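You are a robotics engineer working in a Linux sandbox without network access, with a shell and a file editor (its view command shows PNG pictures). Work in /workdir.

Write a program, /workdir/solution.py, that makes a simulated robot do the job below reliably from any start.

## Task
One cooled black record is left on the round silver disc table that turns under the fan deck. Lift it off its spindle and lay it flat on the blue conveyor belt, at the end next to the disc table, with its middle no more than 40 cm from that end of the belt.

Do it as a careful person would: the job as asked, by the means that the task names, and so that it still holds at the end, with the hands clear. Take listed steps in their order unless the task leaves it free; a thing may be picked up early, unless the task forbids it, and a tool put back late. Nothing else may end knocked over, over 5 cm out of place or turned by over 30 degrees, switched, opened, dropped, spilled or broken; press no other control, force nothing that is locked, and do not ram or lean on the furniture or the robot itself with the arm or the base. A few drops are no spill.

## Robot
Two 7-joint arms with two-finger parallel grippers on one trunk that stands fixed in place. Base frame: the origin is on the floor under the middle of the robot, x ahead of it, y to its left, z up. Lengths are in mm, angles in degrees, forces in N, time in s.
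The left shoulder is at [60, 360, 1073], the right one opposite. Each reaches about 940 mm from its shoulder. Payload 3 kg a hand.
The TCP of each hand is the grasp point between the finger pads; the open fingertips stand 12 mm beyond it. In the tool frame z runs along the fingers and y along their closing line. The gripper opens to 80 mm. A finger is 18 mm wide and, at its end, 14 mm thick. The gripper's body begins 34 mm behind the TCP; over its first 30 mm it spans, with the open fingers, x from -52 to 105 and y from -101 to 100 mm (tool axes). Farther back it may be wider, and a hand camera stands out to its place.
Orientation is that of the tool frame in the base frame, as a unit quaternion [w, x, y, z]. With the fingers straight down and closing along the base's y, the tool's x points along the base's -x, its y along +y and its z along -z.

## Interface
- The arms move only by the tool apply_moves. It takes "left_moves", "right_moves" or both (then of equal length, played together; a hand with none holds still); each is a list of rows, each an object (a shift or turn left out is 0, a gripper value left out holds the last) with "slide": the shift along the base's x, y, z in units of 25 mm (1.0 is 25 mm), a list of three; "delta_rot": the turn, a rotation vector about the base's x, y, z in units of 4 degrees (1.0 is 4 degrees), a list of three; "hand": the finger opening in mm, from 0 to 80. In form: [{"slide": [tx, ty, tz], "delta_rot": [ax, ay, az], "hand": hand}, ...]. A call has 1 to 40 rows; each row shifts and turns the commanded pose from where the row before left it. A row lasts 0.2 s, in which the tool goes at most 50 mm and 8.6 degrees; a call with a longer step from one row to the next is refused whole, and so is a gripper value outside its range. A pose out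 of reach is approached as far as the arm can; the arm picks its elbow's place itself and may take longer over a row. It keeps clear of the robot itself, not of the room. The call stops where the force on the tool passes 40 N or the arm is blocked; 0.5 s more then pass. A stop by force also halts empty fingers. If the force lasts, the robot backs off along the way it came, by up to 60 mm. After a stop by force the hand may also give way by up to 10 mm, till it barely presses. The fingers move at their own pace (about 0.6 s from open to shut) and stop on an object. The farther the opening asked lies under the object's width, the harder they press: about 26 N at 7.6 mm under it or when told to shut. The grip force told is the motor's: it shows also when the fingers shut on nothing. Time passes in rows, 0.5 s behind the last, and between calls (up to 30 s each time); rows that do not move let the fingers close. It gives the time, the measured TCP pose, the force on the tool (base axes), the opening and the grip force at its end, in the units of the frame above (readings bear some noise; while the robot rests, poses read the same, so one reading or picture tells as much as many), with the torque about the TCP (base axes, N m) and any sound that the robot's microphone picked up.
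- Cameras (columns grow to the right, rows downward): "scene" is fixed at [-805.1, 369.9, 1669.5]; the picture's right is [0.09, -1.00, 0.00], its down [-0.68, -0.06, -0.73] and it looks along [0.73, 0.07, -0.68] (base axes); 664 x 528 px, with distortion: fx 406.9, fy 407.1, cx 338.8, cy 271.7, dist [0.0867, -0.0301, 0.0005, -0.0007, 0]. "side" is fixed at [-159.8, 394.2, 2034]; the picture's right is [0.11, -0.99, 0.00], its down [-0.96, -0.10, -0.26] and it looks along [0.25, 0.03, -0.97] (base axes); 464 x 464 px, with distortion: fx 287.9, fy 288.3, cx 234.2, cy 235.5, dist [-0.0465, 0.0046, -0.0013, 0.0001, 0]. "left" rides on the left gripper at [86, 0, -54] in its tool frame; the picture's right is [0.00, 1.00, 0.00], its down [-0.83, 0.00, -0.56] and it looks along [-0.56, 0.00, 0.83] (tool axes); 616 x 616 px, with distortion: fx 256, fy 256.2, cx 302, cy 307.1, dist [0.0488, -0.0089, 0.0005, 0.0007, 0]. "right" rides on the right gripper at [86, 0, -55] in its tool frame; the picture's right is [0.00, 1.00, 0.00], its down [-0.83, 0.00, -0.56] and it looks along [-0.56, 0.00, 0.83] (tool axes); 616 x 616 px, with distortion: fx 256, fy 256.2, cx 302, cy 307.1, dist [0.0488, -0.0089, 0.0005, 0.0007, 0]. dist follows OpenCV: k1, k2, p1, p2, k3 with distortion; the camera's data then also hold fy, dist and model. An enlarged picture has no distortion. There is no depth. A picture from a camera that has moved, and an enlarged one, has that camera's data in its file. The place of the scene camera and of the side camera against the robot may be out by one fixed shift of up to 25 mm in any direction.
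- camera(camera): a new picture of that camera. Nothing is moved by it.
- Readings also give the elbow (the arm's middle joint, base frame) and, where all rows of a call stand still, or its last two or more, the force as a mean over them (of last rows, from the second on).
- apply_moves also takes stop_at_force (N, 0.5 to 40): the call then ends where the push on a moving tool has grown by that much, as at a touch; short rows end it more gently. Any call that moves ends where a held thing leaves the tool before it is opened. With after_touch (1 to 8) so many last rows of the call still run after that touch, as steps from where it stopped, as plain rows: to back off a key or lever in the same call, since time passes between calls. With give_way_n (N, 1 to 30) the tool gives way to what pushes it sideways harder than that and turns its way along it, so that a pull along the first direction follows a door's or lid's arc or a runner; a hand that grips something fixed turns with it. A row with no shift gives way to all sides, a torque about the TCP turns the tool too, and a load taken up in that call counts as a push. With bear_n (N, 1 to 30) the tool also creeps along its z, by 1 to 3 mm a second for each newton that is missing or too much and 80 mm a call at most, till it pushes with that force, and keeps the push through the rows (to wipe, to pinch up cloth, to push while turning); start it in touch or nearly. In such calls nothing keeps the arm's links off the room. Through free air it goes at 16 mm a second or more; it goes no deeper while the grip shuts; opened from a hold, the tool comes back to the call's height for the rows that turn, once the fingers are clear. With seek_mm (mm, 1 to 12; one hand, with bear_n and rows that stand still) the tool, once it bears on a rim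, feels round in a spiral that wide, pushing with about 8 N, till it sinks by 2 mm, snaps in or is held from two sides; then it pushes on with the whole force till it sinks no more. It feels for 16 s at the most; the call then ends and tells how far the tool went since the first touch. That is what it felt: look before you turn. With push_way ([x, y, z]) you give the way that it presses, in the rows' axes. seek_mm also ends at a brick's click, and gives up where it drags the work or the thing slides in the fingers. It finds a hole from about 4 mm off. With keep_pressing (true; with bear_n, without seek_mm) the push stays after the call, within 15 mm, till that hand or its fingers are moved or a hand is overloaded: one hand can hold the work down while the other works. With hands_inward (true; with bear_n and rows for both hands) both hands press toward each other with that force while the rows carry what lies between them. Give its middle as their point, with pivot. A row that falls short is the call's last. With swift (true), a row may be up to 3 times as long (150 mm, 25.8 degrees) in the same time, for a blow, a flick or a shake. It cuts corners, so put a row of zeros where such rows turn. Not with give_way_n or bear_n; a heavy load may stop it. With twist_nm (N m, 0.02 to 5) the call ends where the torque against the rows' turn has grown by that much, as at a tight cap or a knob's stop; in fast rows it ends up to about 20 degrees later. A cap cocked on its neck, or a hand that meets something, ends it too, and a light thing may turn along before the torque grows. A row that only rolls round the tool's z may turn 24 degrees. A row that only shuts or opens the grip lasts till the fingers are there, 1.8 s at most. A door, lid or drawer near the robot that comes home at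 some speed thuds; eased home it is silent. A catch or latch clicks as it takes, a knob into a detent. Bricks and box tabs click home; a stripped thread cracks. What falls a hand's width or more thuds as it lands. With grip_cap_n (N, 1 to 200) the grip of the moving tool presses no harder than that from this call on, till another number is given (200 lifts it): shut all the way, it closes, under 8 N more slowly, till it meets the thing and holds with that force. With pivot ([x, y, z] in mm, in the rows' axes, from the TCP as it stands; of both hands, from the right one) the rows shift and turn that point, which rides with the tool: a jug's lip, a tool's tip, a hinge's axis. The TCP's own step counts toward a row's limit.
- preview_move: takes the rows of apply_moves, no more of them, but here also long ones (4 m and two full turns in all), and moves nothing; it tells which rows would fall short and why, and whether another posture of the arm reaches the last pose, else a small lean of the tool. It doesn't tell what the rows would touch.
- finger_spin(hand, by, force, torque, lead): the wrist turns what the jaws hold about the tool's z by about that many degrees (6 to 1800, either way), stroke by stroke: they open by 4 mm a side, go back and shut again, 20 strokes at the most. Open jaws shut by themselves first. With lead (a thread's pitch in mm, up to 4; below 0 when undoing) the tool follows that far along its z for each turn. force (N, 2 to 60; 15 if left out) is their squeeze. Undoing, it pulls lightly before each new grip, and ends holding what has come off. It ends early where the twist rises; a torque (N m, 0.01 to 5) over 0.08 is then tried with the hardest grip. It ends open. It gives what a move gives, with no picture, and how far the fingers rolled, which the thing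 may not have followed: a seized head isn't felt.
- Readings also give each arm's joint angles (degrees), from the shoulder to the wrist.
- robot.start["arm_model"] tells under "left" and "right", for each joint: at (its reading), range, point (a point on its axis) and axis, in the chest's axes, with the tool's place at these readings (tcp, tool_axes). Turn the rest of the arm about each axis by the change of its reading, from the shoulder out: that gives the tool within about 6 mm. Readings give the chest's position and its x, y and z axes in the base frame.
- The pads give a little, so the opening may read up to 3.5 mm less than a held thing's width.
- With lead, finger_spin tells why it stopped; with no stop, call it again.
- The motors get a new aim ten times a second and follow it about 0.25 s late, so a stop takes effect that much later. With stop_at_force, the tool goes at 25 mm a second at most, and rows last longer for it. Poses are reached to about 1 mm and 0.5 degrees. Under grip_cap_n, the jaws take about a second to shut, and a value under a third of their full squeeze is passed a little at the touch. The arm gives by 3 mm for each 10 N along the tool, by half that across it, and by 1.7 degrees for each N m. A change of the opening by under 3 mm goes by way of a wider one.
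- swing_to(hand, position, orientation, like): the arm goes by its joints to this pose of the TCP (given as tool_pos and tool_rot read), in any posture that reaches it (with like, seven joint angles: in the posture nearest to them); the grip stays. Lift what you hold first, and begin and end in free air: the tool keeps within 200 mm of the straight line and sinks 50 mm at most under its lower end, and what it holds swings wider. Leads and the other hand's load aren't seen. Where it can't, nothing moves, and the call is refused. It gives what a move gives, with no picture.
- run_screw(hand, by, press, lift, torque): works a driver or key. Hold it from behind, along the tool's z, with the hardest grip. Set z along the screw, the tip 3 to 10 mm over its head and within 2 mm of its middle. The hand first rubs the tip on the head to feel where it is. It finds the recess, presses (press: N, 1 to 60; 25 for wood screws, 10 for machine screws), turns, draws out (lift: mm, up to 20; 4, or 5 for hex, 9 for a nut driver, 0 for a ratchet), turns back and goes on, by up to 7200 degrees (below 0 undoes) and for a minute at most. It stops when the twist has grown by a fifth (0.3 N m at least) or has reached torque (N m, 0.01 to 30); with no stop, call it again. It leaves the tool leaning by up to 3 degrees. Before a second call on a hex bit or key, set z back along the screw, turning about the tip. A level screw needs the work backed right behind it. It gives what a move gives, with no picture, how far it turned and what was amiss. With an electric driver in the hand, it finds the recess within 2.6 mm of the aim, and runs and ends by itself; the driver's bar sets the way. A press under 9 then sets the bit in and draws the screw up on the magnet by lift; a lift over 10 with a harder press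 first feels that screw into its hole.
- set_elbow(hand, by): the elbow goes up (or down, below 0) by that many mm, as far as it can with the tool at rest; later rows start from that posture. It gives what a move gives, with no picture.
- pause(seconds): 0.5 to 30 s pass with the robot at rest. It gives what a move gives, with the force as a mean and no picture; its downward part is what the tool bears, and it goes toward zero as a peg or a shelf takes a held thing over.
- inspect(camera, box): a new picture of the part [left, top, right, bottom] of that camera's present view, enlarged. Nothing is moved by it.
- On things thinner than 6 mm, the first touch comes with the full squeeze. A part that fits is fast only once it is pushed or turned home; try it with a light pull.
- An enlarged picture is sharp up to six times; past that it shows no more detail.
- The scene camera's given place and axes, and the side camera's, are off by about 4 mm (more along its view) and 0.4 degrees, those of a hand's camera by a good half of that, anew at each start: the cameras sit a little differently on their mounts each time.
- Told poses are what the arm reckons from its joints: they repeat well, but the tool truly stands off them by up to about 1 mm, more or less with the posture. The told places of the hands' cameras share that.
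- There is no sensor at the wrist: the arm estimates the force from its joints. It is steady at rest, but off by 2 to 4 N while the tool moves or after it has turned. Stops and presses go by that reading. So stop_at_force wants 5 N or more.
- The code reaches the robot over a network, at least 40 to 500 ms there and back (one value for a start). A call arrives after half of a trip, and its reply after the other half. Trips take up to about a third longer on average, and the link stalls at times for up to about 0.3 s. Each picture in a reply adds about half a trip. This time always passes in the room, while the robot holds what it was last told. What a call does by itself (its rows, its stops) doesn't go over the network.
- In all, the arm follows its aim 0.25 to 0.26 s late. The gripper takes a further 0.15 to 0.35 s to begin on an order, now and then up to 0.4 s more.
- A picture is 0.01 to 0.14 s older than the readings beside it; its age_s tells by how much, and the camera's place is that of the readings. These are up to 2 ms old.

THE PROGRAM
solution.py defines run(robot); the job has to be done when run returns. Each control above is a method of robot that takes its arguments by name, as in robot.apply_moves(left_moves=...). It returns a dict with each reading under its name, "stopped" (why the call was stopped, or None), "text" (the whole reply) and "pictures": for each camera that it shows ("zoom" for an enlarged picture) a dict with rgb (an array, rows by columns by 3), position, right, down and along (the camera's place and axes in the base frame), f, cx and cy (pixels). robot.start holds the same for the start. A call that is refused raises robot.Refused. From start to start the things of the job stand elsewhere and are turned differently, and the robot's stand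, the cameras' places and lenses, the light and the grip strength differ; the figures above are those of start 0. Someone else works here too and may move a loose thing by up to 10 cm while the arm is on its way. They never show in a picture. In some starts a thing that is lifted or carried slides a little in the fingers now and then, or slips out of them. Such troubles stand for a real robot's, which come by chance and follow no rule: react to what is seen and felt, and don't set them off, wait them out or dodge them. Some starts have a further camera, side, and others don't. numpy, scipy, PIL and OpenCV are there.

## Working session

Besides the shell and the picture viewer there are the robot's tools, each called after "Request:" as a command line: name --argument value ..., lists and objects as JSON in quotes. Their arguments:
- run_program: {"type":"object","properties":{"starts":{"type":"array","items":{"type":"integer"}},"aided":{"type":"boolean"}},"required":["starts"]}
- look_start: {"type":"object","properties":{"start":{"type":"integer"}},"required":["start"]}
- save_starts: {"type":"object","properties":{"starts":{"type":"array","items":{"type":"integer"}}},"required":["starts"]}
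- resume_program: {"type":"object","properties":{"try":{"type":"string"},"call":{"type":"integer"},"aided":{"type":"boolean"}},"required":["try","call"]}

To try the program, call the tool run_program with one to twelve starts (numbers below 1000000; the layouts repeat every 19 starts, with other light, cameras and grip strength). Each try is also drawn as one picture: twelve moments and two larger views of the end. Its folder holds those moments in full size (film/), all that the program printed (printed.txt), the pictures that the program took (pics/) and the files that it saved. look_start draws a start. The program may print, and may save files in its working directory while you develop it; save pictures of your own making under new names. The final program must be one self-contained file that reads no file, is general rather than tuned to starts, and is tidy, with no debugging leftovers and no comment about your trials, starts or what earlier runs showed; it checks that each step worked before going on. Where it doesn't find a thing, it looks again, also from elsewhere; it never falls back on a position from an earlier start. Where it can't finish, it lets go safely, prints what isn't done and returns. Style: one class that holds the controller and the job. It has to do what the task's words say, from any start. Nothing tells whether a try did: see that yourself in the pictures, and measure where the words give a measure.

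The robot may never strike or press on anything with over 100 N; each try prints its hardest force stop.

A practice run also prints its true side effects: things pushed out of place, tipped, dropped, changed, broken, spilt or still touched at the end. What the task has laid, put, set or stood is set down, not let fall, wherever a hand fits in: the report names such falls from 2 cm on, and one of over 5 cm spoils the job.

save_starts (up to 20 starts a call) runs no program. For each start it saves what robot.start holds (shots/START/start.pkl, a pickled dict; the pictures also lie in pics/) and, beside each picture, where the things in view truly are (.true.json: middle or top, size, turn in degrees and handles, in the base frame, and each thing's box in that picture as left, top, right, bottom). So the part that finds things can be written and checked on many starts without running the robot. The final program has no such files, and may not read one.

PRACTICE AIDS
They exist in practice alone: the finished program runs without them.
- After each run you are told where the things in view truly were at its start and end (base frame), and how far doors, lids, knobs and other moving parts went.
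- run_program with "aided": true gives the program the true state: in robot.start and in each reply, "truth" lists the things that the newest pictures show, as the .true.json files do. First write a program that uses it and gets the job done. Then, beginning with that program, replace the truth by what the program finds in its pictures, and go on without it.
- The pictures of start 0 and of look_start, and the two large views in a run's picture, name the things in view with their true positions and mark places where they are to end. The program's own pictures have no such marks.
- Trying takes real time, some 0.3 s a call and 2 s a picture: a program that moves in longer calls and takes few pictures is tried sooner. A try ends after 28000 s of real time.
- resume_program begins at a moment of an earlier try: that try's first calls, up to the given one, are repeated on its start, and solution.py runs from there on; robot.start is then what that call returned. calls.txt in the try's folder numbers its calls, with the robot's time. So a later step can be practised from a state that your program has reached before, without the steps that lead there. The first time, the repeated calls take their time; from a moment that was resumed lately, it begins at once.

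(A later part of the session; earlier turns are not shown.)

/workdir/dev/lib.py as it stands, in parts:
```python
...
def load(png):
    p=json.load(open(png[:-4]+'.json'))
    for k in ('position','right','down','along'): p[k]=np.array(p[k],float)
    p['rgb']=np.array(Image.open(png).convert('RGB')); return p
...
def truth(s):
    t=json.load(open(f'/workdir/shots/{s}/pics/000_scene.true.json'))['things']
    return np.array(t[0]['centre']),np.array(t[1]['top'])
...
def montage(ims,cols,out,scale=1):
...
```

View /workdir/dev/m.png

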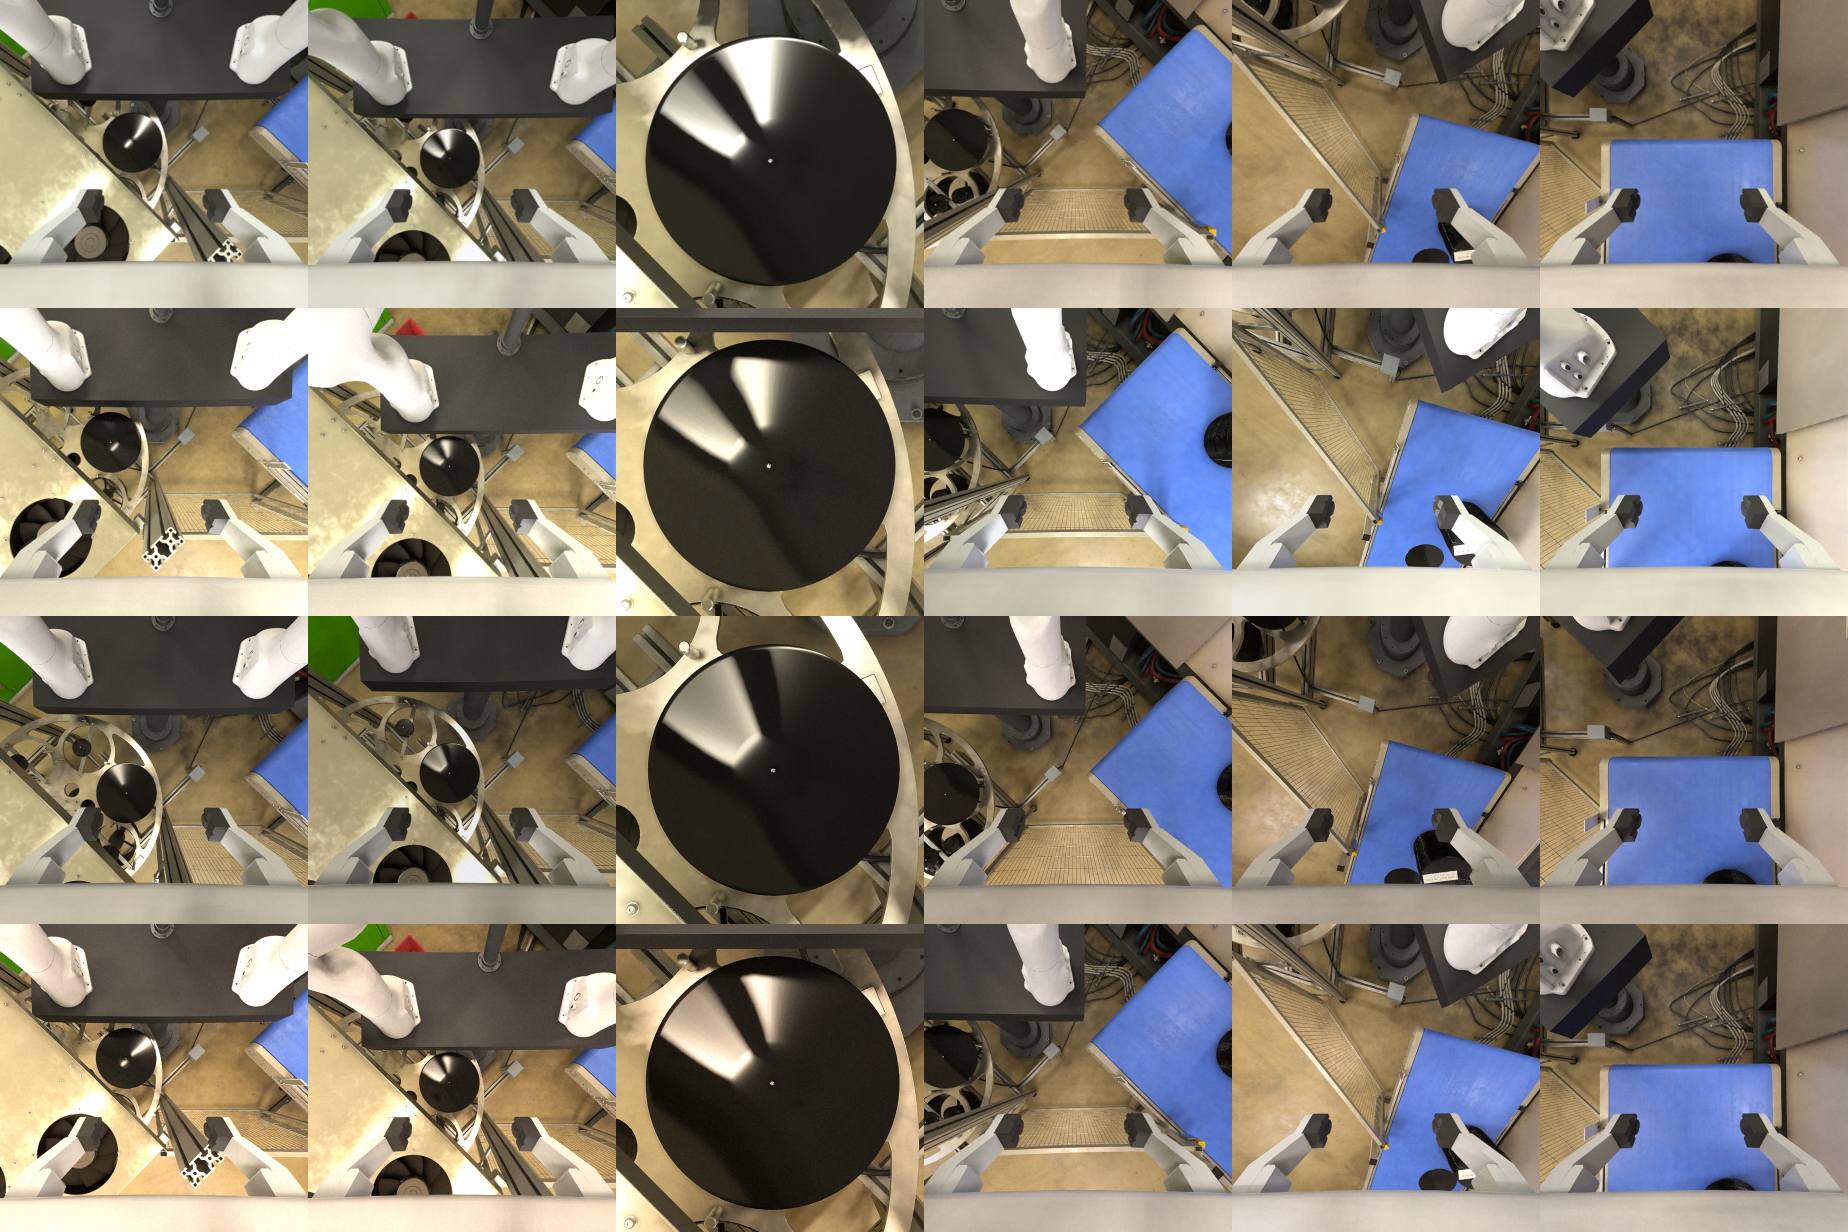

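Create /workdir/solution.py:
```python
"""Lift the record off the disc table and lay it flat on the near end of the blue belt.

The right hand serves as a camera above the table. The left hand pinches the record's edge with
level fingers, lays the record down over the belt's end and then pushes it wholly onto the belt.
Lengths are in mm, angles in degrees and forces in N, all in the base frame.
"""
import cv2
import numpy as np
from scipy.ndimage import gaussian_filter1d
from scipy.spatial.transform import Rotation

UP = np.array([0.0, 0.0, 1.0])

# The robot.
FINGERTIP = 12.3                        # from the TCP to the lowest edge of a finger
WRIST = 210.0                           # from the TCP back to the wrist
SHOULDER = np.array([60.0, 360.0, 0.0])  # the left shoulder, seen from above
HOME = np.array([430.0, 520.0, 900.0])  # a free place in front of the left shoulder
LANE_X = 400.0                          # a level hand clears the robot's own bench from here on
LOOK_Z = 1150.0                         # hands move at this height while they search
CARRY_Z = 860.0                         # the record passes over the bench and the rails
WORK_Z = (400.0, 780.0)                 # heights at which the table and the belt are sought

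# Camera places to search from: x, y, z, yaw and lean from straight down.
TABLE_VIEWS = [(400, -40, 1250, 0, 0), (330, -150, 1250, 0, 0), (520, -60, 1250, 0, 0),
               (380, 60, 1300, 0, 0), (450, -350, 1250, 0, 0)]
BELT_VIEWS = [(400, 450, 1250, 60, 19), (380, 600, 1300, 80, 19), (420, 520, 1300, 30, 19),
              (400, 400, 1300, 0, 0)]

# The job.
RADIUS = 151.0                          # a twelve-inch record
THICKNESS = 2.0
BITE = (6.0, 17.0)                      # least and most that the TCP reaches in over the edge
LIFT = 25.0                             # enough to clear the spindle
PLACE = 220.0                           # from the belt's end to where the record's middle goes
PLACE_RANGE = (195.0, 380.0)            # wholly on the flat of the belt, and under 40 cm
PUSH_REACH = 157.0                      # from the TCP to the middle of the record that it pushes


class RecordJob:
    """Controls the two arms and does the job. A step that fails raises RuntimeError."""

    def __init__(self, robot):
        self.robot = robot
        self.state = dict(robot.start)
        self.mounts = {hand: self.camera_mount(hand) for hand in ("left", "right")}
        self.trail = []                 # poses of the left hand since it was last in free air
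        self.grasp_mark = 0             # length of the trail when the fingers shut
        self.belt_end = None            # middle of the belt's end, at the height of its top
        self.belt_yaw = None            # direction from that end along the belt
        self.belt_width = None
        self.left_to_do = "the record is still on the disc table"

    # ------------------------------------------------------------------ geometry

    @staticmethod
    def heading(yaw):
        return np.array([np.cos(np.radians(yaw)), np.sin(np.radians(yaw)), 0.0])

    @staticmethod
    def bearing(vector):
        return np.degrees(np.arctan2(vector[1], vector[0]))

    @staticmethod
    def at_height(point, z):
        return np.array([point[0], point[1], z])

    @staticmethod
    def turned(yaw, pitch=0.0):
        return Rotation.from_euler("yz", [pitch, yaw], degrees=True).as_matrix()

    def fingers_down(self, yaw, pitch=0.0):
        """Tool axes with the fingers pointing down and closing across the given direction."""
        return self.turned(yaw, pitch) @ np.diag([-1.0, 1.0, -1.0])

    def fingers_level(self, yaw):
        """Tool axes with the fingers pointing in the given direction, one above the other."""
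        return np.column_stack([self.heading(yaw - 90), -UP, self.heading(yaw)])

    def on_belt(self, along, across=0.0, above=0.0):
        """The point that lies so far along the belt, left of its middle line and above it."""
        return self.belt_end + self.turned(self.belt_yaw) @ [along, across, above]

    def belt_place(self, point):
        """The inverse of on_belt."""
        return (point - self.belt_end) @ self.turned(self.belt_yaw)

    # ------------------------------------------------------------------ motion

    def pose(self, hand):
        w, x, y, z = self.state[hand + "_tool_rot"]
        return np.array(self.state[hand + "_tool_pos"]), Rotation.from_quat([x, y, z, w]).as_matrix()

    def send(self, hand, rows, **options):
        reply = self.robot.apply_moves(**{hand + "_moves": rows}, **options)
        self.state.update(reply)
        return reply["stopped"]

    def follow(self, hand, way, step=40.0, turn=7.0, **options):
        """Go straight from pose to pose. Returns why the arm stopped early, or None."""
        position, axes = self.pose(hand)
        rows, poses = [], []
        for goal, goal_axes in way:
            spin = Rotation.from_matrix(goal_axes @ axes.T).as_rotvec(degrees=True)
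            shift = goal - position
            count = int(max(np.linalg.norm(shift) / step, np.linalg.norm(spin) / turn)) + 1
            rows += [{"slide": (shift / count / 25).tolist(),
                      "delta_rot": (spin / count / 4).tolist()}] * count
            poses += [(position + shift * i / count,
                       Rotation.from_rotvec(spin * i / count, degrees=True).as_matrix() @ axes)
                      for i in range(count)]
            position, axes = goal, goal_axes
        for first in range(0, len(rows), 40):
            stopped = self.send(hand, rows[first:first + 40], **options)
            if hand == "left":
                self.extend_trail(poses[first:first + 40], stopped)
            if stopped:
                return stopped
        return None

    def extend_trail(self, poses, stopped):
        if stopped:
            here = self.pose("left")[0]
            poses = poses[:int(np.argmin([np.linalg.norm(p - here) for p, _ in poses]))]
        self.trail += poses

    def move(self, hand, way, step=40.0, turn=7.0):
        """Follow a way through free air and make sure that the hand arrived."""
        stopped = self.follow(hand, way, step, turn)
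        if stopped:
            raise RuntimeError(f"the {hand} arm was stopped: {stopped}")
        position, axes = self.pose(hand)
        twist = np.degrees(Rotation.from_matrix(way[-1][1] @ axes.T).magnitude())
        if np.linalg.norm(way[-1][0] - position) > 8 or twist > 4:
            raise RuntimeError(f"the {hand} arm does not reach {way[-1][0].round()}")

    def feel(self, goal, axes, step, force):
        """Move the left hand slowly toward a pose. Returns whether it met something."""
        return self.follow("left", [(goal, axes)], step, stop_at_force=force) is not None

    def shift(self, hand, offset, step=40.0):
        position, axes = self.pose(hand)
        self.move(hand, [(position + offset, axes)], step)

    def rise(self, hand, z):
        self.shift(hand, max(0.0, z - self.pose(hand)[0][2]) * UP)

    def set_fingers(self, opening):
        self.send("left", [{"hand": opening}] * 3)

    def holding(self):
        return 0.4 * THICKNESS < self.state["left_gripper_width"] < 2.5 * THICKNESS

    def retrace(self, mark, step=25.0):
        """Take the left hand back the way it came, to where its trail had the given length."""
        way = self.trail[mark:][::-1]
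        stopped = self.follow("left", way, step) if way else None
        del self.trail[mark:]
        if stopped:
            raise RuntimeError(f"the left arm was stopped on its way back: {stopped}")

    # ------------------------------------------------------------------ cameras

    def camera_mount(self, hand):
        """Place and axes of a hand's camera in the tool frame."""
        picture = self.robot.start["pictures"][hand]
        position, axes = self.pose(hand)
        view = np.column_stack([picture["right"], picture["down"], picture["along"]])
        return axes.T @ (picture["position"] - position), axes.T @ view

    def look(self, hand):
        return self.robot.camera(camera=hand)["pictures"][hand]

    def look_from(self, hand, place, yaw=0.0, lean=0.0):
        """Take a picture from a place, looking down, with the picture's bottom toward yaw."""
        offset, view = self.mounts[hand]
        downward = np.array([[0.0, 1.0, 0.0], [1.0, 0.0, 0.0], [0.0, 0.0, -1.0]])
        axes = self.turned(yaw, -lean) @ downward @ view.T
        self.move(hand, [(np.asarray(place, float) - axes @ offset, axes)])
        return self.look(hand)

    def enlarge(self, hand, picture, middle):
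        """An enlarged picture of the record at the given place, or the plain one."""
        corners = [middle + 1.7 * RADIUS * self.heading(a) for a in (45, 135, 225, 315)]
        pixels = self.project(picture, np.array(corners))
        size = picture["rgb"].shape[1::-1]
        low, high = np.clip(pixels.min(0), 0, size), np.clip(pixels.max(0), 0, size)
        try:
            reply = self.robot.inspect(camera=hand, box=[int(v) for v in (*low, *high)])
        except self.robot.Refused:
            return picture
        return reply["pictures"]["zoom"]

    @staticmethod
    def project(picture, points):
        """Pixel columns and rows of points."""
        rays = points - picture["position"]
        depth = np.maximum(rays @ picture["along"], 1.0)
        x, y = rays @ picture["right"] / depth, rays @ picture["down"] / depth
        if picture.get("dist") is not None:
            k1, k2, p1, p2, k3 = picture["dist"]
            r2 = np.minimum(x * x + y * y, 3.0)
            gain = 1 + k1 * r2 + k2 * r2 ** 2 + k3 * r2 ** 3
            x, y = (x * gain + 2 * p1 * x * y + p2 * (r2 + 2 * x * x),
                    y * gain + 2 * p2 * x * y + p1 * (r2 + 2 * y * y))
        return np.stack([picture["cx"] + picture["f"] * x,
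                         picture["cy"] + picture.get("fy", picture["f"]) * y], -1)

    def sample(self, picture, layer, points):
        """Values of a per-pixel layer of a picture at a grid of points; 0 outside the picture."""
        pixels = np.clip(self.project(picture, points), -9, 9999).astype(np.float32)
        return cv2.remap(layer.astype(np.float32), pixels[..., 0], pixels[..., 1], cv2.INTER_LINEAR)

    @staticmethod
    def level_grid(middle, half, pitch):
        ticks = np.arange(-half, half + pitch / 2, pitch)
        x, y = np.meshgrid(ticks, ticks)
        return middle + np.stack([x, y, np.zeros_like(x)], -1)

    @staticmethod
    def brightness(picture):
        return np.sqrt(picture["rgb"].max(2) / 255.0)

    @staticmethod
    def blueness(picture):
        """1 where a pixel has the belt's colour, else 0."""
        red, green, blue = np.moveaxis(cv2.GaussianBlur(picture["rgb"], (0, 0), 0.8), 2, 0) * 1.0
        return ((blue > 1.25 * red + 12) & (blue > 1.08 * green + 6)).astype(np.float32)

    # ------------------------------------------------------------------ seeing records

    def find_discs(self, picture, low, high):
        """Middles of the black, record-sized discs between two heights, the clearest first."""
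        camera, depth, pitch = picture["position"], 500.0, 2.5
        grid = self.level_grid(camera - depth * UP, 580.0, pitch)
        image = cv2.GaussianBlur(self.sample(picture, self.brightness(picture), grid), (0, 0), 1.2)
        slope_y, slope_x = np.gradient(image)
        weight = 1 / (np.hypot(slope_x, slope_y) + 0.015)
        scale = RADIUS * depth / pitch
        sizes = np.arange(scale / (camera[2] - low), scale / (camera[2] - high) + 1)
        scores = []
        for size in sizes:
            y, x = np.mgrid[-int(size) - 2:int(size) + 3, -int(size) - 2:int(size) + 3]
            ring = np.maximum(0, 1 - np.abs(np.hypot(x, y) - size))
            ring /= ring.sum() * size
            scores.append(cv2.filter2D(slope_x * weight, -1, ring * x)
                          + cv2.filter2D(slope_y * weight, -1, ring * y))
        score, best_size = np.max(scores, 0), sizes[np.argmax(scores, 0)]
        discs = []
        for _ in range(5):
            row, column = np.unravel_index(score.argmax(), score.shape)
            size = best_size[row, column]
            guess = camera + (grid[row, column] - camera) * scale / size / depth
            middle = self.fit_disc(picture, guess)
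            if middle is not None and low < middle[2] < high:
                discs.append(middle)
            cv2.circle(score, (int(column), int(row)), int(size / 2), -1.0, -1)
        return discs

    def fit_disc(self, picture, middle):
        """Fit a level record to the edge near a guess; its size in the picture gives its height.

        Returns its middle, or None if the picture shows no black disc there.
        """
        camera, layer = picture["position"], self.brightness(picture)
        spokes = np.array([self.heading(a) for a in range(0, 360, 2)])
        basis = np.column_stack([spokes[:, :2], np.ones(len(spokes))])
        pixel = np.linalg.norm(middle - camera) / picture["f"]
        tolerance = max(1.2, 0.8 * pixel)
        triples = np.random.default_rng(0).integers(0, 40, (300, 3)) + [0, 60, 120]
        triples = (triples + np.arange(300)[:, None]) % len(spokes)
        for reach in (18.0, 7.0):
            offsets = np.arange(-reach, reach + 0.1, 0.25)
            points = middle + (RADIUS + offsets)[:, None] * spokes[:, None]
            rise = gaussian_filter1d(self.sample(picture, layer, points), 4 * pixel, order=1,
                                     mode="nearest") * 4 * pixel
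            edge, clear = offsets[rise.argmax(1)], rise.max(1) > 0.015
            circles = np.linalg.solve(basis[triples], edge[triples][..., None])[..., 0]
            agree = (np.abs(circles @ basis.T - edge) < tolerance) & clear
            rim = agree[agree.sum(1).argmax()]
            if rim.mean() < 0.3:
                return None
            dx, dy, dr = np.linalg.lstsq(basis[rim], edge[rim], rcond=None)[0]
            middle = camera + (middle + [dx, dy, 0] - camera) * RADIUS / (RADIUS + dr)
        radii = RADIUS * np.array([0.15, 0.25, 0.35, 0.6, 0.75, 0.9, 1.05, 1.1])
        rings = self.sample(picture, layer, middle + radii[:, None, None] * spokes)
        inside = np.percentile(rings[:6], 30, axis=1).max()
        black = inside < 0.75 * np.percentile(rings[6:], 70)
        return middle if black and rim.mean() > 0.55 else None

    def measure_disc(self, hand, picture, guess):
        """The record's middle from an enlarged picture, or None if it is not near the guess."""
        middle = self.fit_disc(picture, guess)
        if middle is None:
            return None
        return self.fit_disc(self.enlarge(hand, picture, middle), middle)

    def find_record(self):
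        """Find the record on the table and leave the right camera above it."""
        for *place, yaw, lean in TABLE_VIEWS:
            picture = self.look_from("right", place, yaw, lean)
            for guess in self.find_discs(picture, *WORK_Z):
                along, across, _ = self.belt_place(guess)
                if along > 0 and abs(across) < self.belt_width / 2:
                    continue
                overhead = self.at_height(guess + [-20, 50, 0], place[2])
                middle = self.measure_disc("right", self.look_from("right", overhead), guess)
                if middle is not None and np.linalg.norm(middle - guess) < 25:
                    return middle
        raise RuntimeError("no record was seen on the disc table")

    def find_laid_record(self):
        """Where on the belt the record lies flat (along, across), or None."""
        top = self.belt_end[2]
        for along, across, above in ((120, 0, 480), (180, -120, 560), (60, 100, 560)):
            picture = self.look_from("left", self.on_belt(along, across, above), self.belt_yaw)
            for guess in self.find_discs(picture, top - 40, top + 40):
                middle = self.measure_disc("left", picture, guess)
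                if middle is None or abs(middle[2] - top) > 15:
                    continue
                place = self.belt_place(middle)[:2]
                if 0 < place[0] < 450 and abs(place[1]) < self.belt_width / 2:
                    return place
        return None

    # ------------------------------------------------------------------ seeing the belt

    def fit_belt(self, picture, z):
        """Fit a strip with one end to the blue area, taken to lie at height z.

        Returns the middle of the end, the strip's direction and its width, or None.
        """
        pitch = 3.0
        grid = self.level_grid(self.at_height(picture["position"], z), 1200.0, pitch)
        unhidden = np.zeros(picture["rgb"].shape[:2])
        unhidden[:int(0.8 * len(unhidden))] = 1         # the gripper's body hides the rest
        seen = (self.sample(picture, unhidden, grid) > 0.5).astype(np.uint8)
        blue = (self.sample(picture, self.blueness(picture), grid) > 0.5) * seen
        blue = cv2.morphologyEx(blue, cv2.MORPH_OPEN, np.ones((5, 5), np.uint8))
        outlines, _ = cv2.findContours(blue, cv2.RETR_EXTERNAL, cv2.CHAIN_APPROX_NONE)
        if not outlines:
            return None
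        columns, rows = max(outlines, key=cv2.contourArea)[:, 0].T
        points = grid[rows, columns]
        real = cv2.erode(seen, np.ones((9, 9), np.uint8), borderValue=0)[rows, columns] > 0

        yaws = np.arange(0, 360, 0.25)
        extents = points @ np.array([self.heading(a) for a in yaws]).T
        on_side = (extents > extents.max(0) - 3 * pitch) & real[:, None]
        lengths = on_side.sum(0) * pitch
        quarter = len(yaws) // 4
        ahead, left, end, right = (np.roll(lengths, -k * quarter) for k in range(4))
        best = int(np.argmax(gaussian_filter1d(left + end + right - ahead, 2, mode="wrap")))
        if min(left[best], right[best]) < 120 or end[best] < 250 or ahead[best] > 120:
            return None
        sides = (best + quarter * np.arange(1, 4)) % len(yaws)
        to_left, to_end, to_right = (np.median(extents[on_side[:, k], k]) for k in sides)
        middle = self.turned(yaws[best]) @ [-to_end, (to_left - to_right) / 2, z]
        return middle, (yaws[best] + 180) % 360 - 180, to_left + to_right

    @staticmethod
    def triangulate(sightings):
        """The point nearest to some sight lines, each given as a camera place and a point on it."""
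        normal, moment = np.zeros((3, 3)), np.zeros(3)
        for camera, point in sightings:
            ray = (point - camera) / np.linalg.norm(point - camera)
            across = np.eye(3) - np.outer(ray, ray)
            normal += across
            moment += across @ camera
        return np.linalg.solve(normal, moment)

    def find_belt(self):
        """Find the belt's near end in two pictures and feel its height with the fingertips."""
        z = np.mean(WORK_Z)
        for *place, yaw, lean in BELT_VIEWS:
            wide = self.look_from("left", place, yaw, lean)
            rough = self.fit_belt(wide, z)
            if rough is None:
                continue
            close = self.look_from("left", self.at_height(rough[0], 1100.0), rough[1])
            fine = self.fit_belt(close, z)
            if fine is None or abs(fine[1] - rough[1]) > 5:
                continue
            end = self.triangulate([(wide["position"], rough[0]), (close["position"], fine[0])])
            if WORK_Z[0] < end[2] < WORK_Z[1]:
                break
        else:
            raise RuntimeError("the end of the blue belt was not seen")
        self.belt_end, self.belt_yaw = end, fine[1]
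        spot = self.level_grid(self.on_belt(PLACE), RADIUS, 5.0)
        footprint = np.linalg.norm(spot - self.on_belt(PLACE), axis=-1) < RADIUS
        if self.sample(close, self.blueness(close), spot)[footprint].mean() < 0.8:
            raise RuntimeError("the record's place on the belt is not free")
        exact = self.fit_belt(close, self.feel_belt())
        if exact is None:
            raise RuntimeError("the belt does not lie where it was seen")
        self.belt_end, self.belt_yaw, self.belt_width = exact

    def feel_belt(self):
        """The height of the belt's top, felt where the fingers will later push the record."""
        axes = self.pushing_axes()
        self.set_fingers(50)
        self.move("left", [(self.on_belt(70, -15, FINGERTIP + 50), axes)])
        goal, heights = self.on_belt(70, -15, FINGERTIP - 40), []
        for step in (3.0, 1.0, 1.0, 1.0, 1.0):
            if not self.feel(goal, axes, step, 6):
                break
            heights.append(self.pose("left")[0][2] - FINGERTIP)
            if len(heights) > 1 and abs(heights[-1] - heights[-2]) < 1.0:
                self.rise("left", HOME[2])
                return heights[-1]
            self.shift("left", 6 * UP)
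        raise RuntimeError("the fingers did not feel the belt")

    # ------------------------------------------------------------------ the job

    def pushing_axes(self):
        """Fingers down across the belt, leaning so that their front edges are the lowest."""
        return self.fingers_down(self.belt_yaw, 4.0)

    def go_home(self):
        self.rise("left", HOME[2])
        self.move("left", [(HOME, self.fingers_down(0.0))])
        self.trail = []

    @staticmethod
    def lane(record, distance, z):
        """A point of the free lane that runs along the robot's bench, from table to belt."""
        return np.array([max(record[0], LANE_X), record[1] + distance, z])

    def record_stays(self, record):
        middle = self.measure_disc("right", self.look("right"), record)
        return middle is not None and np.linalg.norm(middle - record) < 5

    def pick(self, record):
        """Pinch the record's edge on the side that faces the belt and lift it off the spindle.

        Returns whether the record now hangs in the fingers.
        """
        side = self.bearing(self.on_belt(PLACE) - record)
        outward, axes = self.heading(side), self.fingers_level(side - 180)
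        edge = record + RADIUS * outward + 2 * UP
        level = self.fingers_level(-90)
        self.set_fingers(30)
        self.move("left", [(self.lane(record, 450, CARRY_Z), level),
                           (self.lane(record, 350, record[2] + 50), level)])
        if not self.record_stays(record):
            return False
        self.move("left", [(edge + 50 * outward, axes)])
        if not self.record_stays(record):
            return False

        # The grip must be deep to bear the record, so reach in until the hand meets the table.
        if self.feel(edge, axes, 8.0, 10):
            return False
        for force in (7, 10):
            self.feel(edge - BITE[1] * outward, axes, 1.5, force)
            if (edge - self.pose("left")[0]) @ outward > BITE[0]:
                break
        else:
            return False
        self.shift("left", 0.8 * outward)
        self.grasp_mark = len(self.trail)
        self.set_fingers(0)
        if not self.holding():
            return False

        position, axes = self.pose("left")
        if self.follow("left", [(position + LIFT * UP, axes)], 4.0) or not self.holding():
            return False
        lifted = self.measure_disc("right", self.look("right"), record + LIFT * UP)
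        return lifted is not None and lifted[2] > record[2] + LIFT / 2

    def carry(self, record):
        """Take the record out from under the deck and swing it round to above the belt's end."""
        level = self.fingers_level(-90)
        way = [(record + [-10, 450, LIFT], level),
               (self.lane(record, 560, record[2] + 50), level),
               (self.lane(record, 560, CARRY_Z), level)]

        # The fingers stay beyond the belt's end, where there is room for the lower one.
        goal, goal_yaw = self.on_belt(-18, 20, 40), self.belt_yaw - 15
        first = way[-1][0] - WRIST * self.heading(-90) - SHOULDER
        last = goal - WRIST * self.heading(goal_yaw) - SHOULDER
        start = np.array([self.bearing(first), np.hypot(*first[:2]), -90])
        finish = np.array([self.bearing(last), np.hypot(*last[:2]), goal_yaw])
        for bearing, distance, yaw in np.linspace(start, finish, 5)[1:]:
            wrist = SHOULDER + distance * self.heading(bearing) + CARRY_Z * UP
            way.append((wrist + WRIST * self.heading(yaw), self.fingers_level(yaw)))
        way.append((goal, self.fingers_level(goal_yaw)))
        try:
            self.move("left", way, step=25.0, turn=4.0)
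        except RuntimeError:
            if self.holding():
                raise
        return self.holding()

    def lay(self):
        """Set the record down on the belt, let go and draw the fingers away."""
        position, axes = self.pose("left")
        resting = self.at_height(position, self.belt_end[2] + THICKNESS / 2 + 0.5)
        for force in (6, 9):
            self.feel(resting, axes, 3.0, force)
            if self.pose("left")[0][2] < resting[2] + 4:
                break
        else:
            if self.holding():
                raise RuntimeError("the record did not come down onto the belt")
        self.set_fingers(10)
        self.shift("left", -45 * axes[:, 2], step=8.0)
        self.trail = []
        self.rise("left", CARRY_Z)

    def push(self, place, clearance):
        """Push the record along the belt by its edge. Returns whether the fingers were stopped."""
        axes, height = self.pushing_axes(), FINGERTIP + clearance
        behind = self.on_belt(place[0] - PUSH_REACH - 25, place[1], height)
        self.set_fingers(50)
        self.move("left", [(behind + 30 * UP, axes)])
        stopped = self.feel(behind, axes, 4.0, 10)
        if not stopped:
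            self.move("left", [(behind, axes)])
            stopped = self.feel(self.on_belt(PLACE - PUSH_REACH, place[1], height), axes, 4.0, 12)
        self.shift("left", 15 * (UP - self.heading(self.belt_yaw)), step=5.0)
        self.trail = []
        self.rise("left", self.belt_end[2] + 150)
        return stopped

    def settle(self, place):
        """Push the laid record on until it is seen to lie wholly on the belt."""
        clearance = 0.8
        for attempt in range(5):
            if place is None:
                raise RuntimeError("the record was not seen lying flat on the belt")
            if PLACE_RANGE[0] < place[0] < PLACE_RANGE[1]:
                return place
            if place[0] > PLACE or attempt == 4:
                break
            clearance += 0.5 if self.push(place, clearance) else -0.5
            place = self.find_laid_record()
        raise RuntimeError(f"the record's middle lies {place[0]:.0f} mm from the belt's end")

    def put_back(self):
        """Take the left hand back to free air; a held record first goes back onto the table."""
        if self.holding():
            self.retrace(self.grasp_mark)
            self.set_fingers(30)
        elif self.state["left_gripper_width"] < THICKNESS:
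            self.set_fingers(30)
        self.retrace(0)

    def transfer(self):
        """Bring the record from the table to the belt. Returns where it lies there."""
        for _ in range(3):
            self.go_home()
            record = self.find_record()
            if not self.pick(record):
                self.put_back()
                continue
            if self.carry(record):
                self.lay()
                self.left_to_do = "the record is on the belt, but not in its place"
                return self.find_laid_record()
            self.left_to_do = "the record slipped from the fingers and is not on the belt"
            self.put_back()
            self.rise("left", LOOK_Z)
            place = self.find_laid_record()
            if place is not None:
                self.left_to_do = "the record is on the belt, but not in its place"
                return place
        raise RuntimeError("the fingers got no firm hold of the record")

    def run(self):
        try:
            self.rise("right", LOOK_Z)
            self.rise("left", LOOK_Z)
            self.trail = []
            self.find_belt()
            place = self.settle(self.transfer())
            print(f"Done: the record lies flat on the belt, {place[0]:.0f} mm from its end.")
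        except (RuntimeError, self.robot.Refused) as trouble:
            print(f"Not done: {self.left_to_do} ({trouble}).")
            try:
                self.put_back()
            except (RuntimeError, self.robot.Refused) as further:
                print(f"The left hand stays where it is ({further}).")


def run(robot):
    RecordJob(robot).run()
```

```text
Existing file was successfully overwritten at /workdir/solution.py
```

```bash
cd /workdir/dev; cat > tv.py <<'EOF'
import sys,time; sys.path.insert(0,'..')
from lib import *
import solution as S
J=S.RecordJob.__new__(S.RecordJob)
np.set_printoptions(suppress=True,precision=1,linewidth=200)
for d in sorted(glob.glob('../runs/014_start*')):
    s=int(d.split('start')[1]); r,b=truth(s%19)
    P={f.split('/')[-1][:3]:load(f) for f in glob.glob(d+'/pics/*.png') if '/000_' not in f}
    k=sorted(P); V1,V2,Z,L1,L2,L3=[P[i] for i in k]
    t=time.time(); c=J.find_discs(V1,*S.WORK_Z); t=time.time()-t
    m=J.fit_disc(V2,c[0]) if c else None; z=J.fit_disc(Z,m) if m is not None else None
    print(s,f'{t:.1f}s',[x-r for x in c],m-r if m is not None else None,z-r if z is not None else None, 'V2',[x-r for x in J.find_discs(V2,*S.WORK_Z)])
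    end=b-244*J.heading(45)
    t=time.time();a=J.fit_belt(L2,590.);t=time.time()-t; f=J.fit_belt(L3,590.); e=J.fit_belt(L3,520.); l1=J.fit_belt(L1,520.)
    T=J.turned(45)
    if a and f: print('    ',f'{t:.1f}s',a[1],f[1],'tri',(J.triangulate([(L2['position'],a[0]),(L3['position'],f[0])])-end)@T,'exact',(e[0]-end)@T,e[1],round(e[2]),'L1',l1 and ((l1[0]-end)@T,l1[1]))
    else: print('    FAIL',a,f)
EOF
python3 tv.py
```

```text
0 0.9s [array([ 4.8, -1.8, -6.6])] [ 5.6 -1.3 -5.4] [ 6.  -0.3 -2. ] V2 [array([ 5.6, -1.4, -5.4])]
    FAIL None (array([-14.5, 839.5, 590. ]), np.float64(45.0), np.float64(630.0321420372138))
1 1.0s [array([-2.3, -0.6, -9.6]), array([-248.5, -288.7, -187.7])] [-4.  -0.3 -7.5] [-3.3  1.6 -2.9] V2 [array([-4. , -0.3, -7.5])]
     0.1s 44.75 45.0 tri [ 0.9 -3.6 -3.5] exact [ 3.7 -4.9  0. ] 45.0 717 L1 (array([-6.1, -5.6,  0. ]), np.float64(45.25))
14 1.0s [array([ 3.4, -3.8, -7.7])] [ 3.6 -3.1 -5.8] [ 4.  -2.2 -3.2] V2 [array([ 3.6, -3.1, -5.8])]
    FAIL None (array([-48.4, 802.5, 590. ]), np.float64(45.75), np.float64(624.3366977001895))
2 1.0s [array([-4.7, -1.4, -4. ])] [-4.8 -0.5 -3.5] [-4.   0.7 -1. ] V2 [array([-4.8, -0.5, -3.5])]
    FAIL None (array([ 21.3, 804.9, 590. ]), np.float64(45.5), np.float64(627.5166772279608))
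201 1.0s [array([-3.6, -4.9,  3.6])] [-3.5 -5.1  2.4] [-2.6 -3.3  2.7] V2 [array([-3.5, -5.1,  2.4])]
    FAIL None (array([-48. , 733.1, 590. ]), np.float64(45.25), np.float64(632.2492604796868))
202 1.0s [array([ 1.5, -0.1, -7.8])] [ 2.2 -0.3 -6.3] [ 2.6  1.  -5.5] V2 [array([ 2.1, -0.2, -6.2])]
    FAIL None (array([ 23.3, 732.3, 590. ]), np.float64(45.5), np.float64(631.7591563683227))
203 1.1s [array([-1.1,  1.1, -5.1])] [-2.   2.  -2.2] [-0.9  3.  -0.8] V2 [array([-2. ,  2. , -2.2]), array([-263.8, -271.2, -181.5])]
     0.1s 45.0 45.25 tri [-0.6 -4.7 -6.8] exact [ 3.3 -5.9  0. ] 45.25 717 L1 (array([-7.8, -4.7,  0. ]), np.float64(45.5))
204 1.0s [array([ 2.4,  1.3, -1.9])] [ 2.9  1.3 -0.8] [3.5 2.3 0.4] V2 [array([ 2.9,  1.3, -0.8])]
    FAIL None (array([-49.6, 801.3, 590. ]), np.float64(45.25), np.float64(633.1378342477803))
205 0.9s [array([-2.4, -0.8, -2.4])] [-2.1 -0.2 -1.4] [-1.9  1.7  1.6] V2 [array([-2.1, -0.2, -1.4])]
    FAIL None (array([ 22.4, 735.1, 590. ]), np.float64(45.5), np.float64(628.3867307601911))
206 0.9s [array([ 2.2,  1. , -3.2]), array([-241.9, -287. , -184.1])] [ 2.   0.8 -1.8] [ 2.4  1.3 -0.4] V2 [array([ 2. ,  0.9, -1.6])]
     0.1s 45.5 45.5 tri [ -2.4   2.4 -15.4] exact [3.  2.2 0. ] 45.25 712 L1 (array([-7.4, -3.2,  0. ]), np.float64(45.75))
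4 0.8s [array([-0.7, -4.3, -5.8])] [-0.4 -3.5 -4.7] [ 0.2 -2.3 -1.9] V2 [array([-0.4, -3.5, -4.7])]
    FAIL None (array([ 26.5, 734.4, 590. ]), np.float64(45.25), np.float64(629.9150728642956))
5 0.8s [array([ 0.9, -3. , -3.1])] [ 1.3 -2.2 -2.5] [ 1.9 -1.1  0.4] V2 [array([ 1.3, -2.3, -2.5])]
    FAIL None (array([-49.6, 731.9, 590. ]), np.float64(45.25), np.float64(631.832741525893))
```

```bash
cd /workdir/dev; cat > tb.py <<'EOF'
import sys,time; sys.path.insert(0,'..')
from lib import *
import solution as S
J=S.RecordJob.__new__(S.RecordJob)
ims=[]
for s in (0,5,203,204):
    d=f'../runs/014_start{s}'
    P={f.split('/')[-1][:3]:load(f) for f in glob.glob(d+'/pics/*.png') if '/000_' not in f}
    k=sorted(P); V1,V2,Z,L1,L2,L3=[P[i] for i in k]
    for p in (L1,L2):
        g=J.level_grid(J.at_height(p['position'],590),1200,3.)
        im=np.dstack([J.sample(p,p['rgb'][...,c],g) for c in range(3)]).astype(np.uint8)
        b=(J.sample(p,J.blueness(p),g)>.5).astype(np.uint8)
        cs,_=cv2.findContours(b,cv2.RETR_EXTERNAL,cv2.CHAIN_APPROX_NONE); cv2.drawContours(im,cs,-1,(255,0,0),1)
        ims.append(im)
montage(ims,4,'m.png',.6)
EOF
python3 tb.py
```

```text
(no output)
```

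View /workdir/dev/m.png

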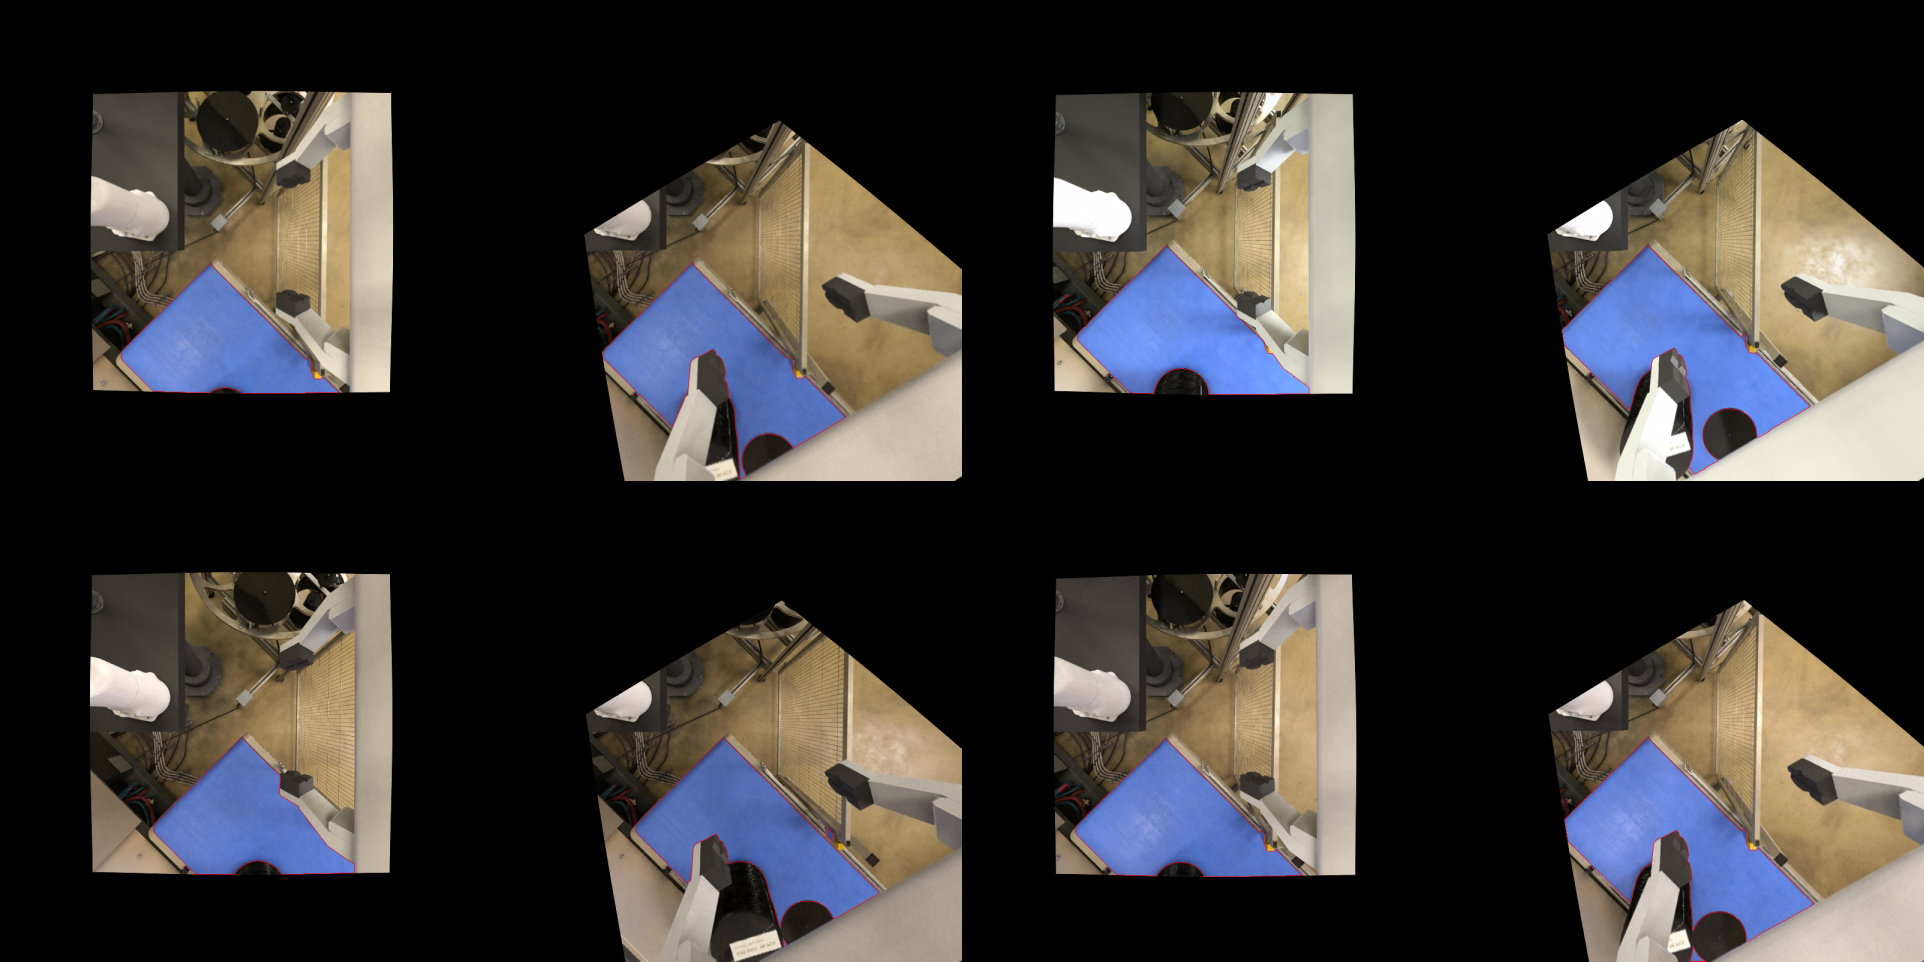

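```bash
cd /workdir/dev; sed 's/        if min(left\[best\], right\[best\]) < 120/        print("   sup",yaws[best],left[best],end[best],right[best],ahead[best])\n&/' ../solution.py > sdbg.py; cat > tb2.py <<'EOF'
from lib import *
import sdbg as S
J=S.RecordJob.__new__(S.RecordJob)
for s in (0,5,203,204,2):
    d=f'../runs/014_start{s}'
    P={f.split('/')[-1][:3]:load(f) for f in glob.glob(d+'/pics/*.png') if '/000_' not in f}
    k=sorted(P); V1,V2,Z,L1,L2,L3=[P[i] for i in k]
    print(s)
    for p in (L1,L2,L3): J.fit_belt(p,590.)
EOF
python3 tb2.py; python3 -c "
from lib import *
montage(['../runs/014_start0/pics/013_left.png','../runs/014_start0/pics/015_left.png'],2,'m.png',1.5)"
```

```text
0
   sup 44.5 162.0 435.0 54.0 0.0
   sup 45.75 159.0 537.0 60.0 0.0
   sup 45.0 180.0 465.0 171.0 0.0
5
   sup 44.75 276.0 486.0 519.0 0.0
   sup 45.0 387.0 459.0 30.0 0.0
   sup 45.25 171.0 456.0 183.0 0.0
203
   sup 45.5 225.0 471.0 213.0 0.0
   sup 45.0 312.0 528.0 732.0 0.0
   sup 45.25 165.0 456.0 168.0 0.0
204
   sup 45.75 219.0 492.0 33.0 0.0
   sup 45.0 252.0 504.0 33.0 0.0
   sup 45.25 174.0 456.0 165.0 0.0
2
   sup 44.75 198.0 369.0 216.0 0.0
   sup 45.5 240.0 528.0 33.0 0.0
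   sup 45.5 174.0 456.0 180.0 0.0
```

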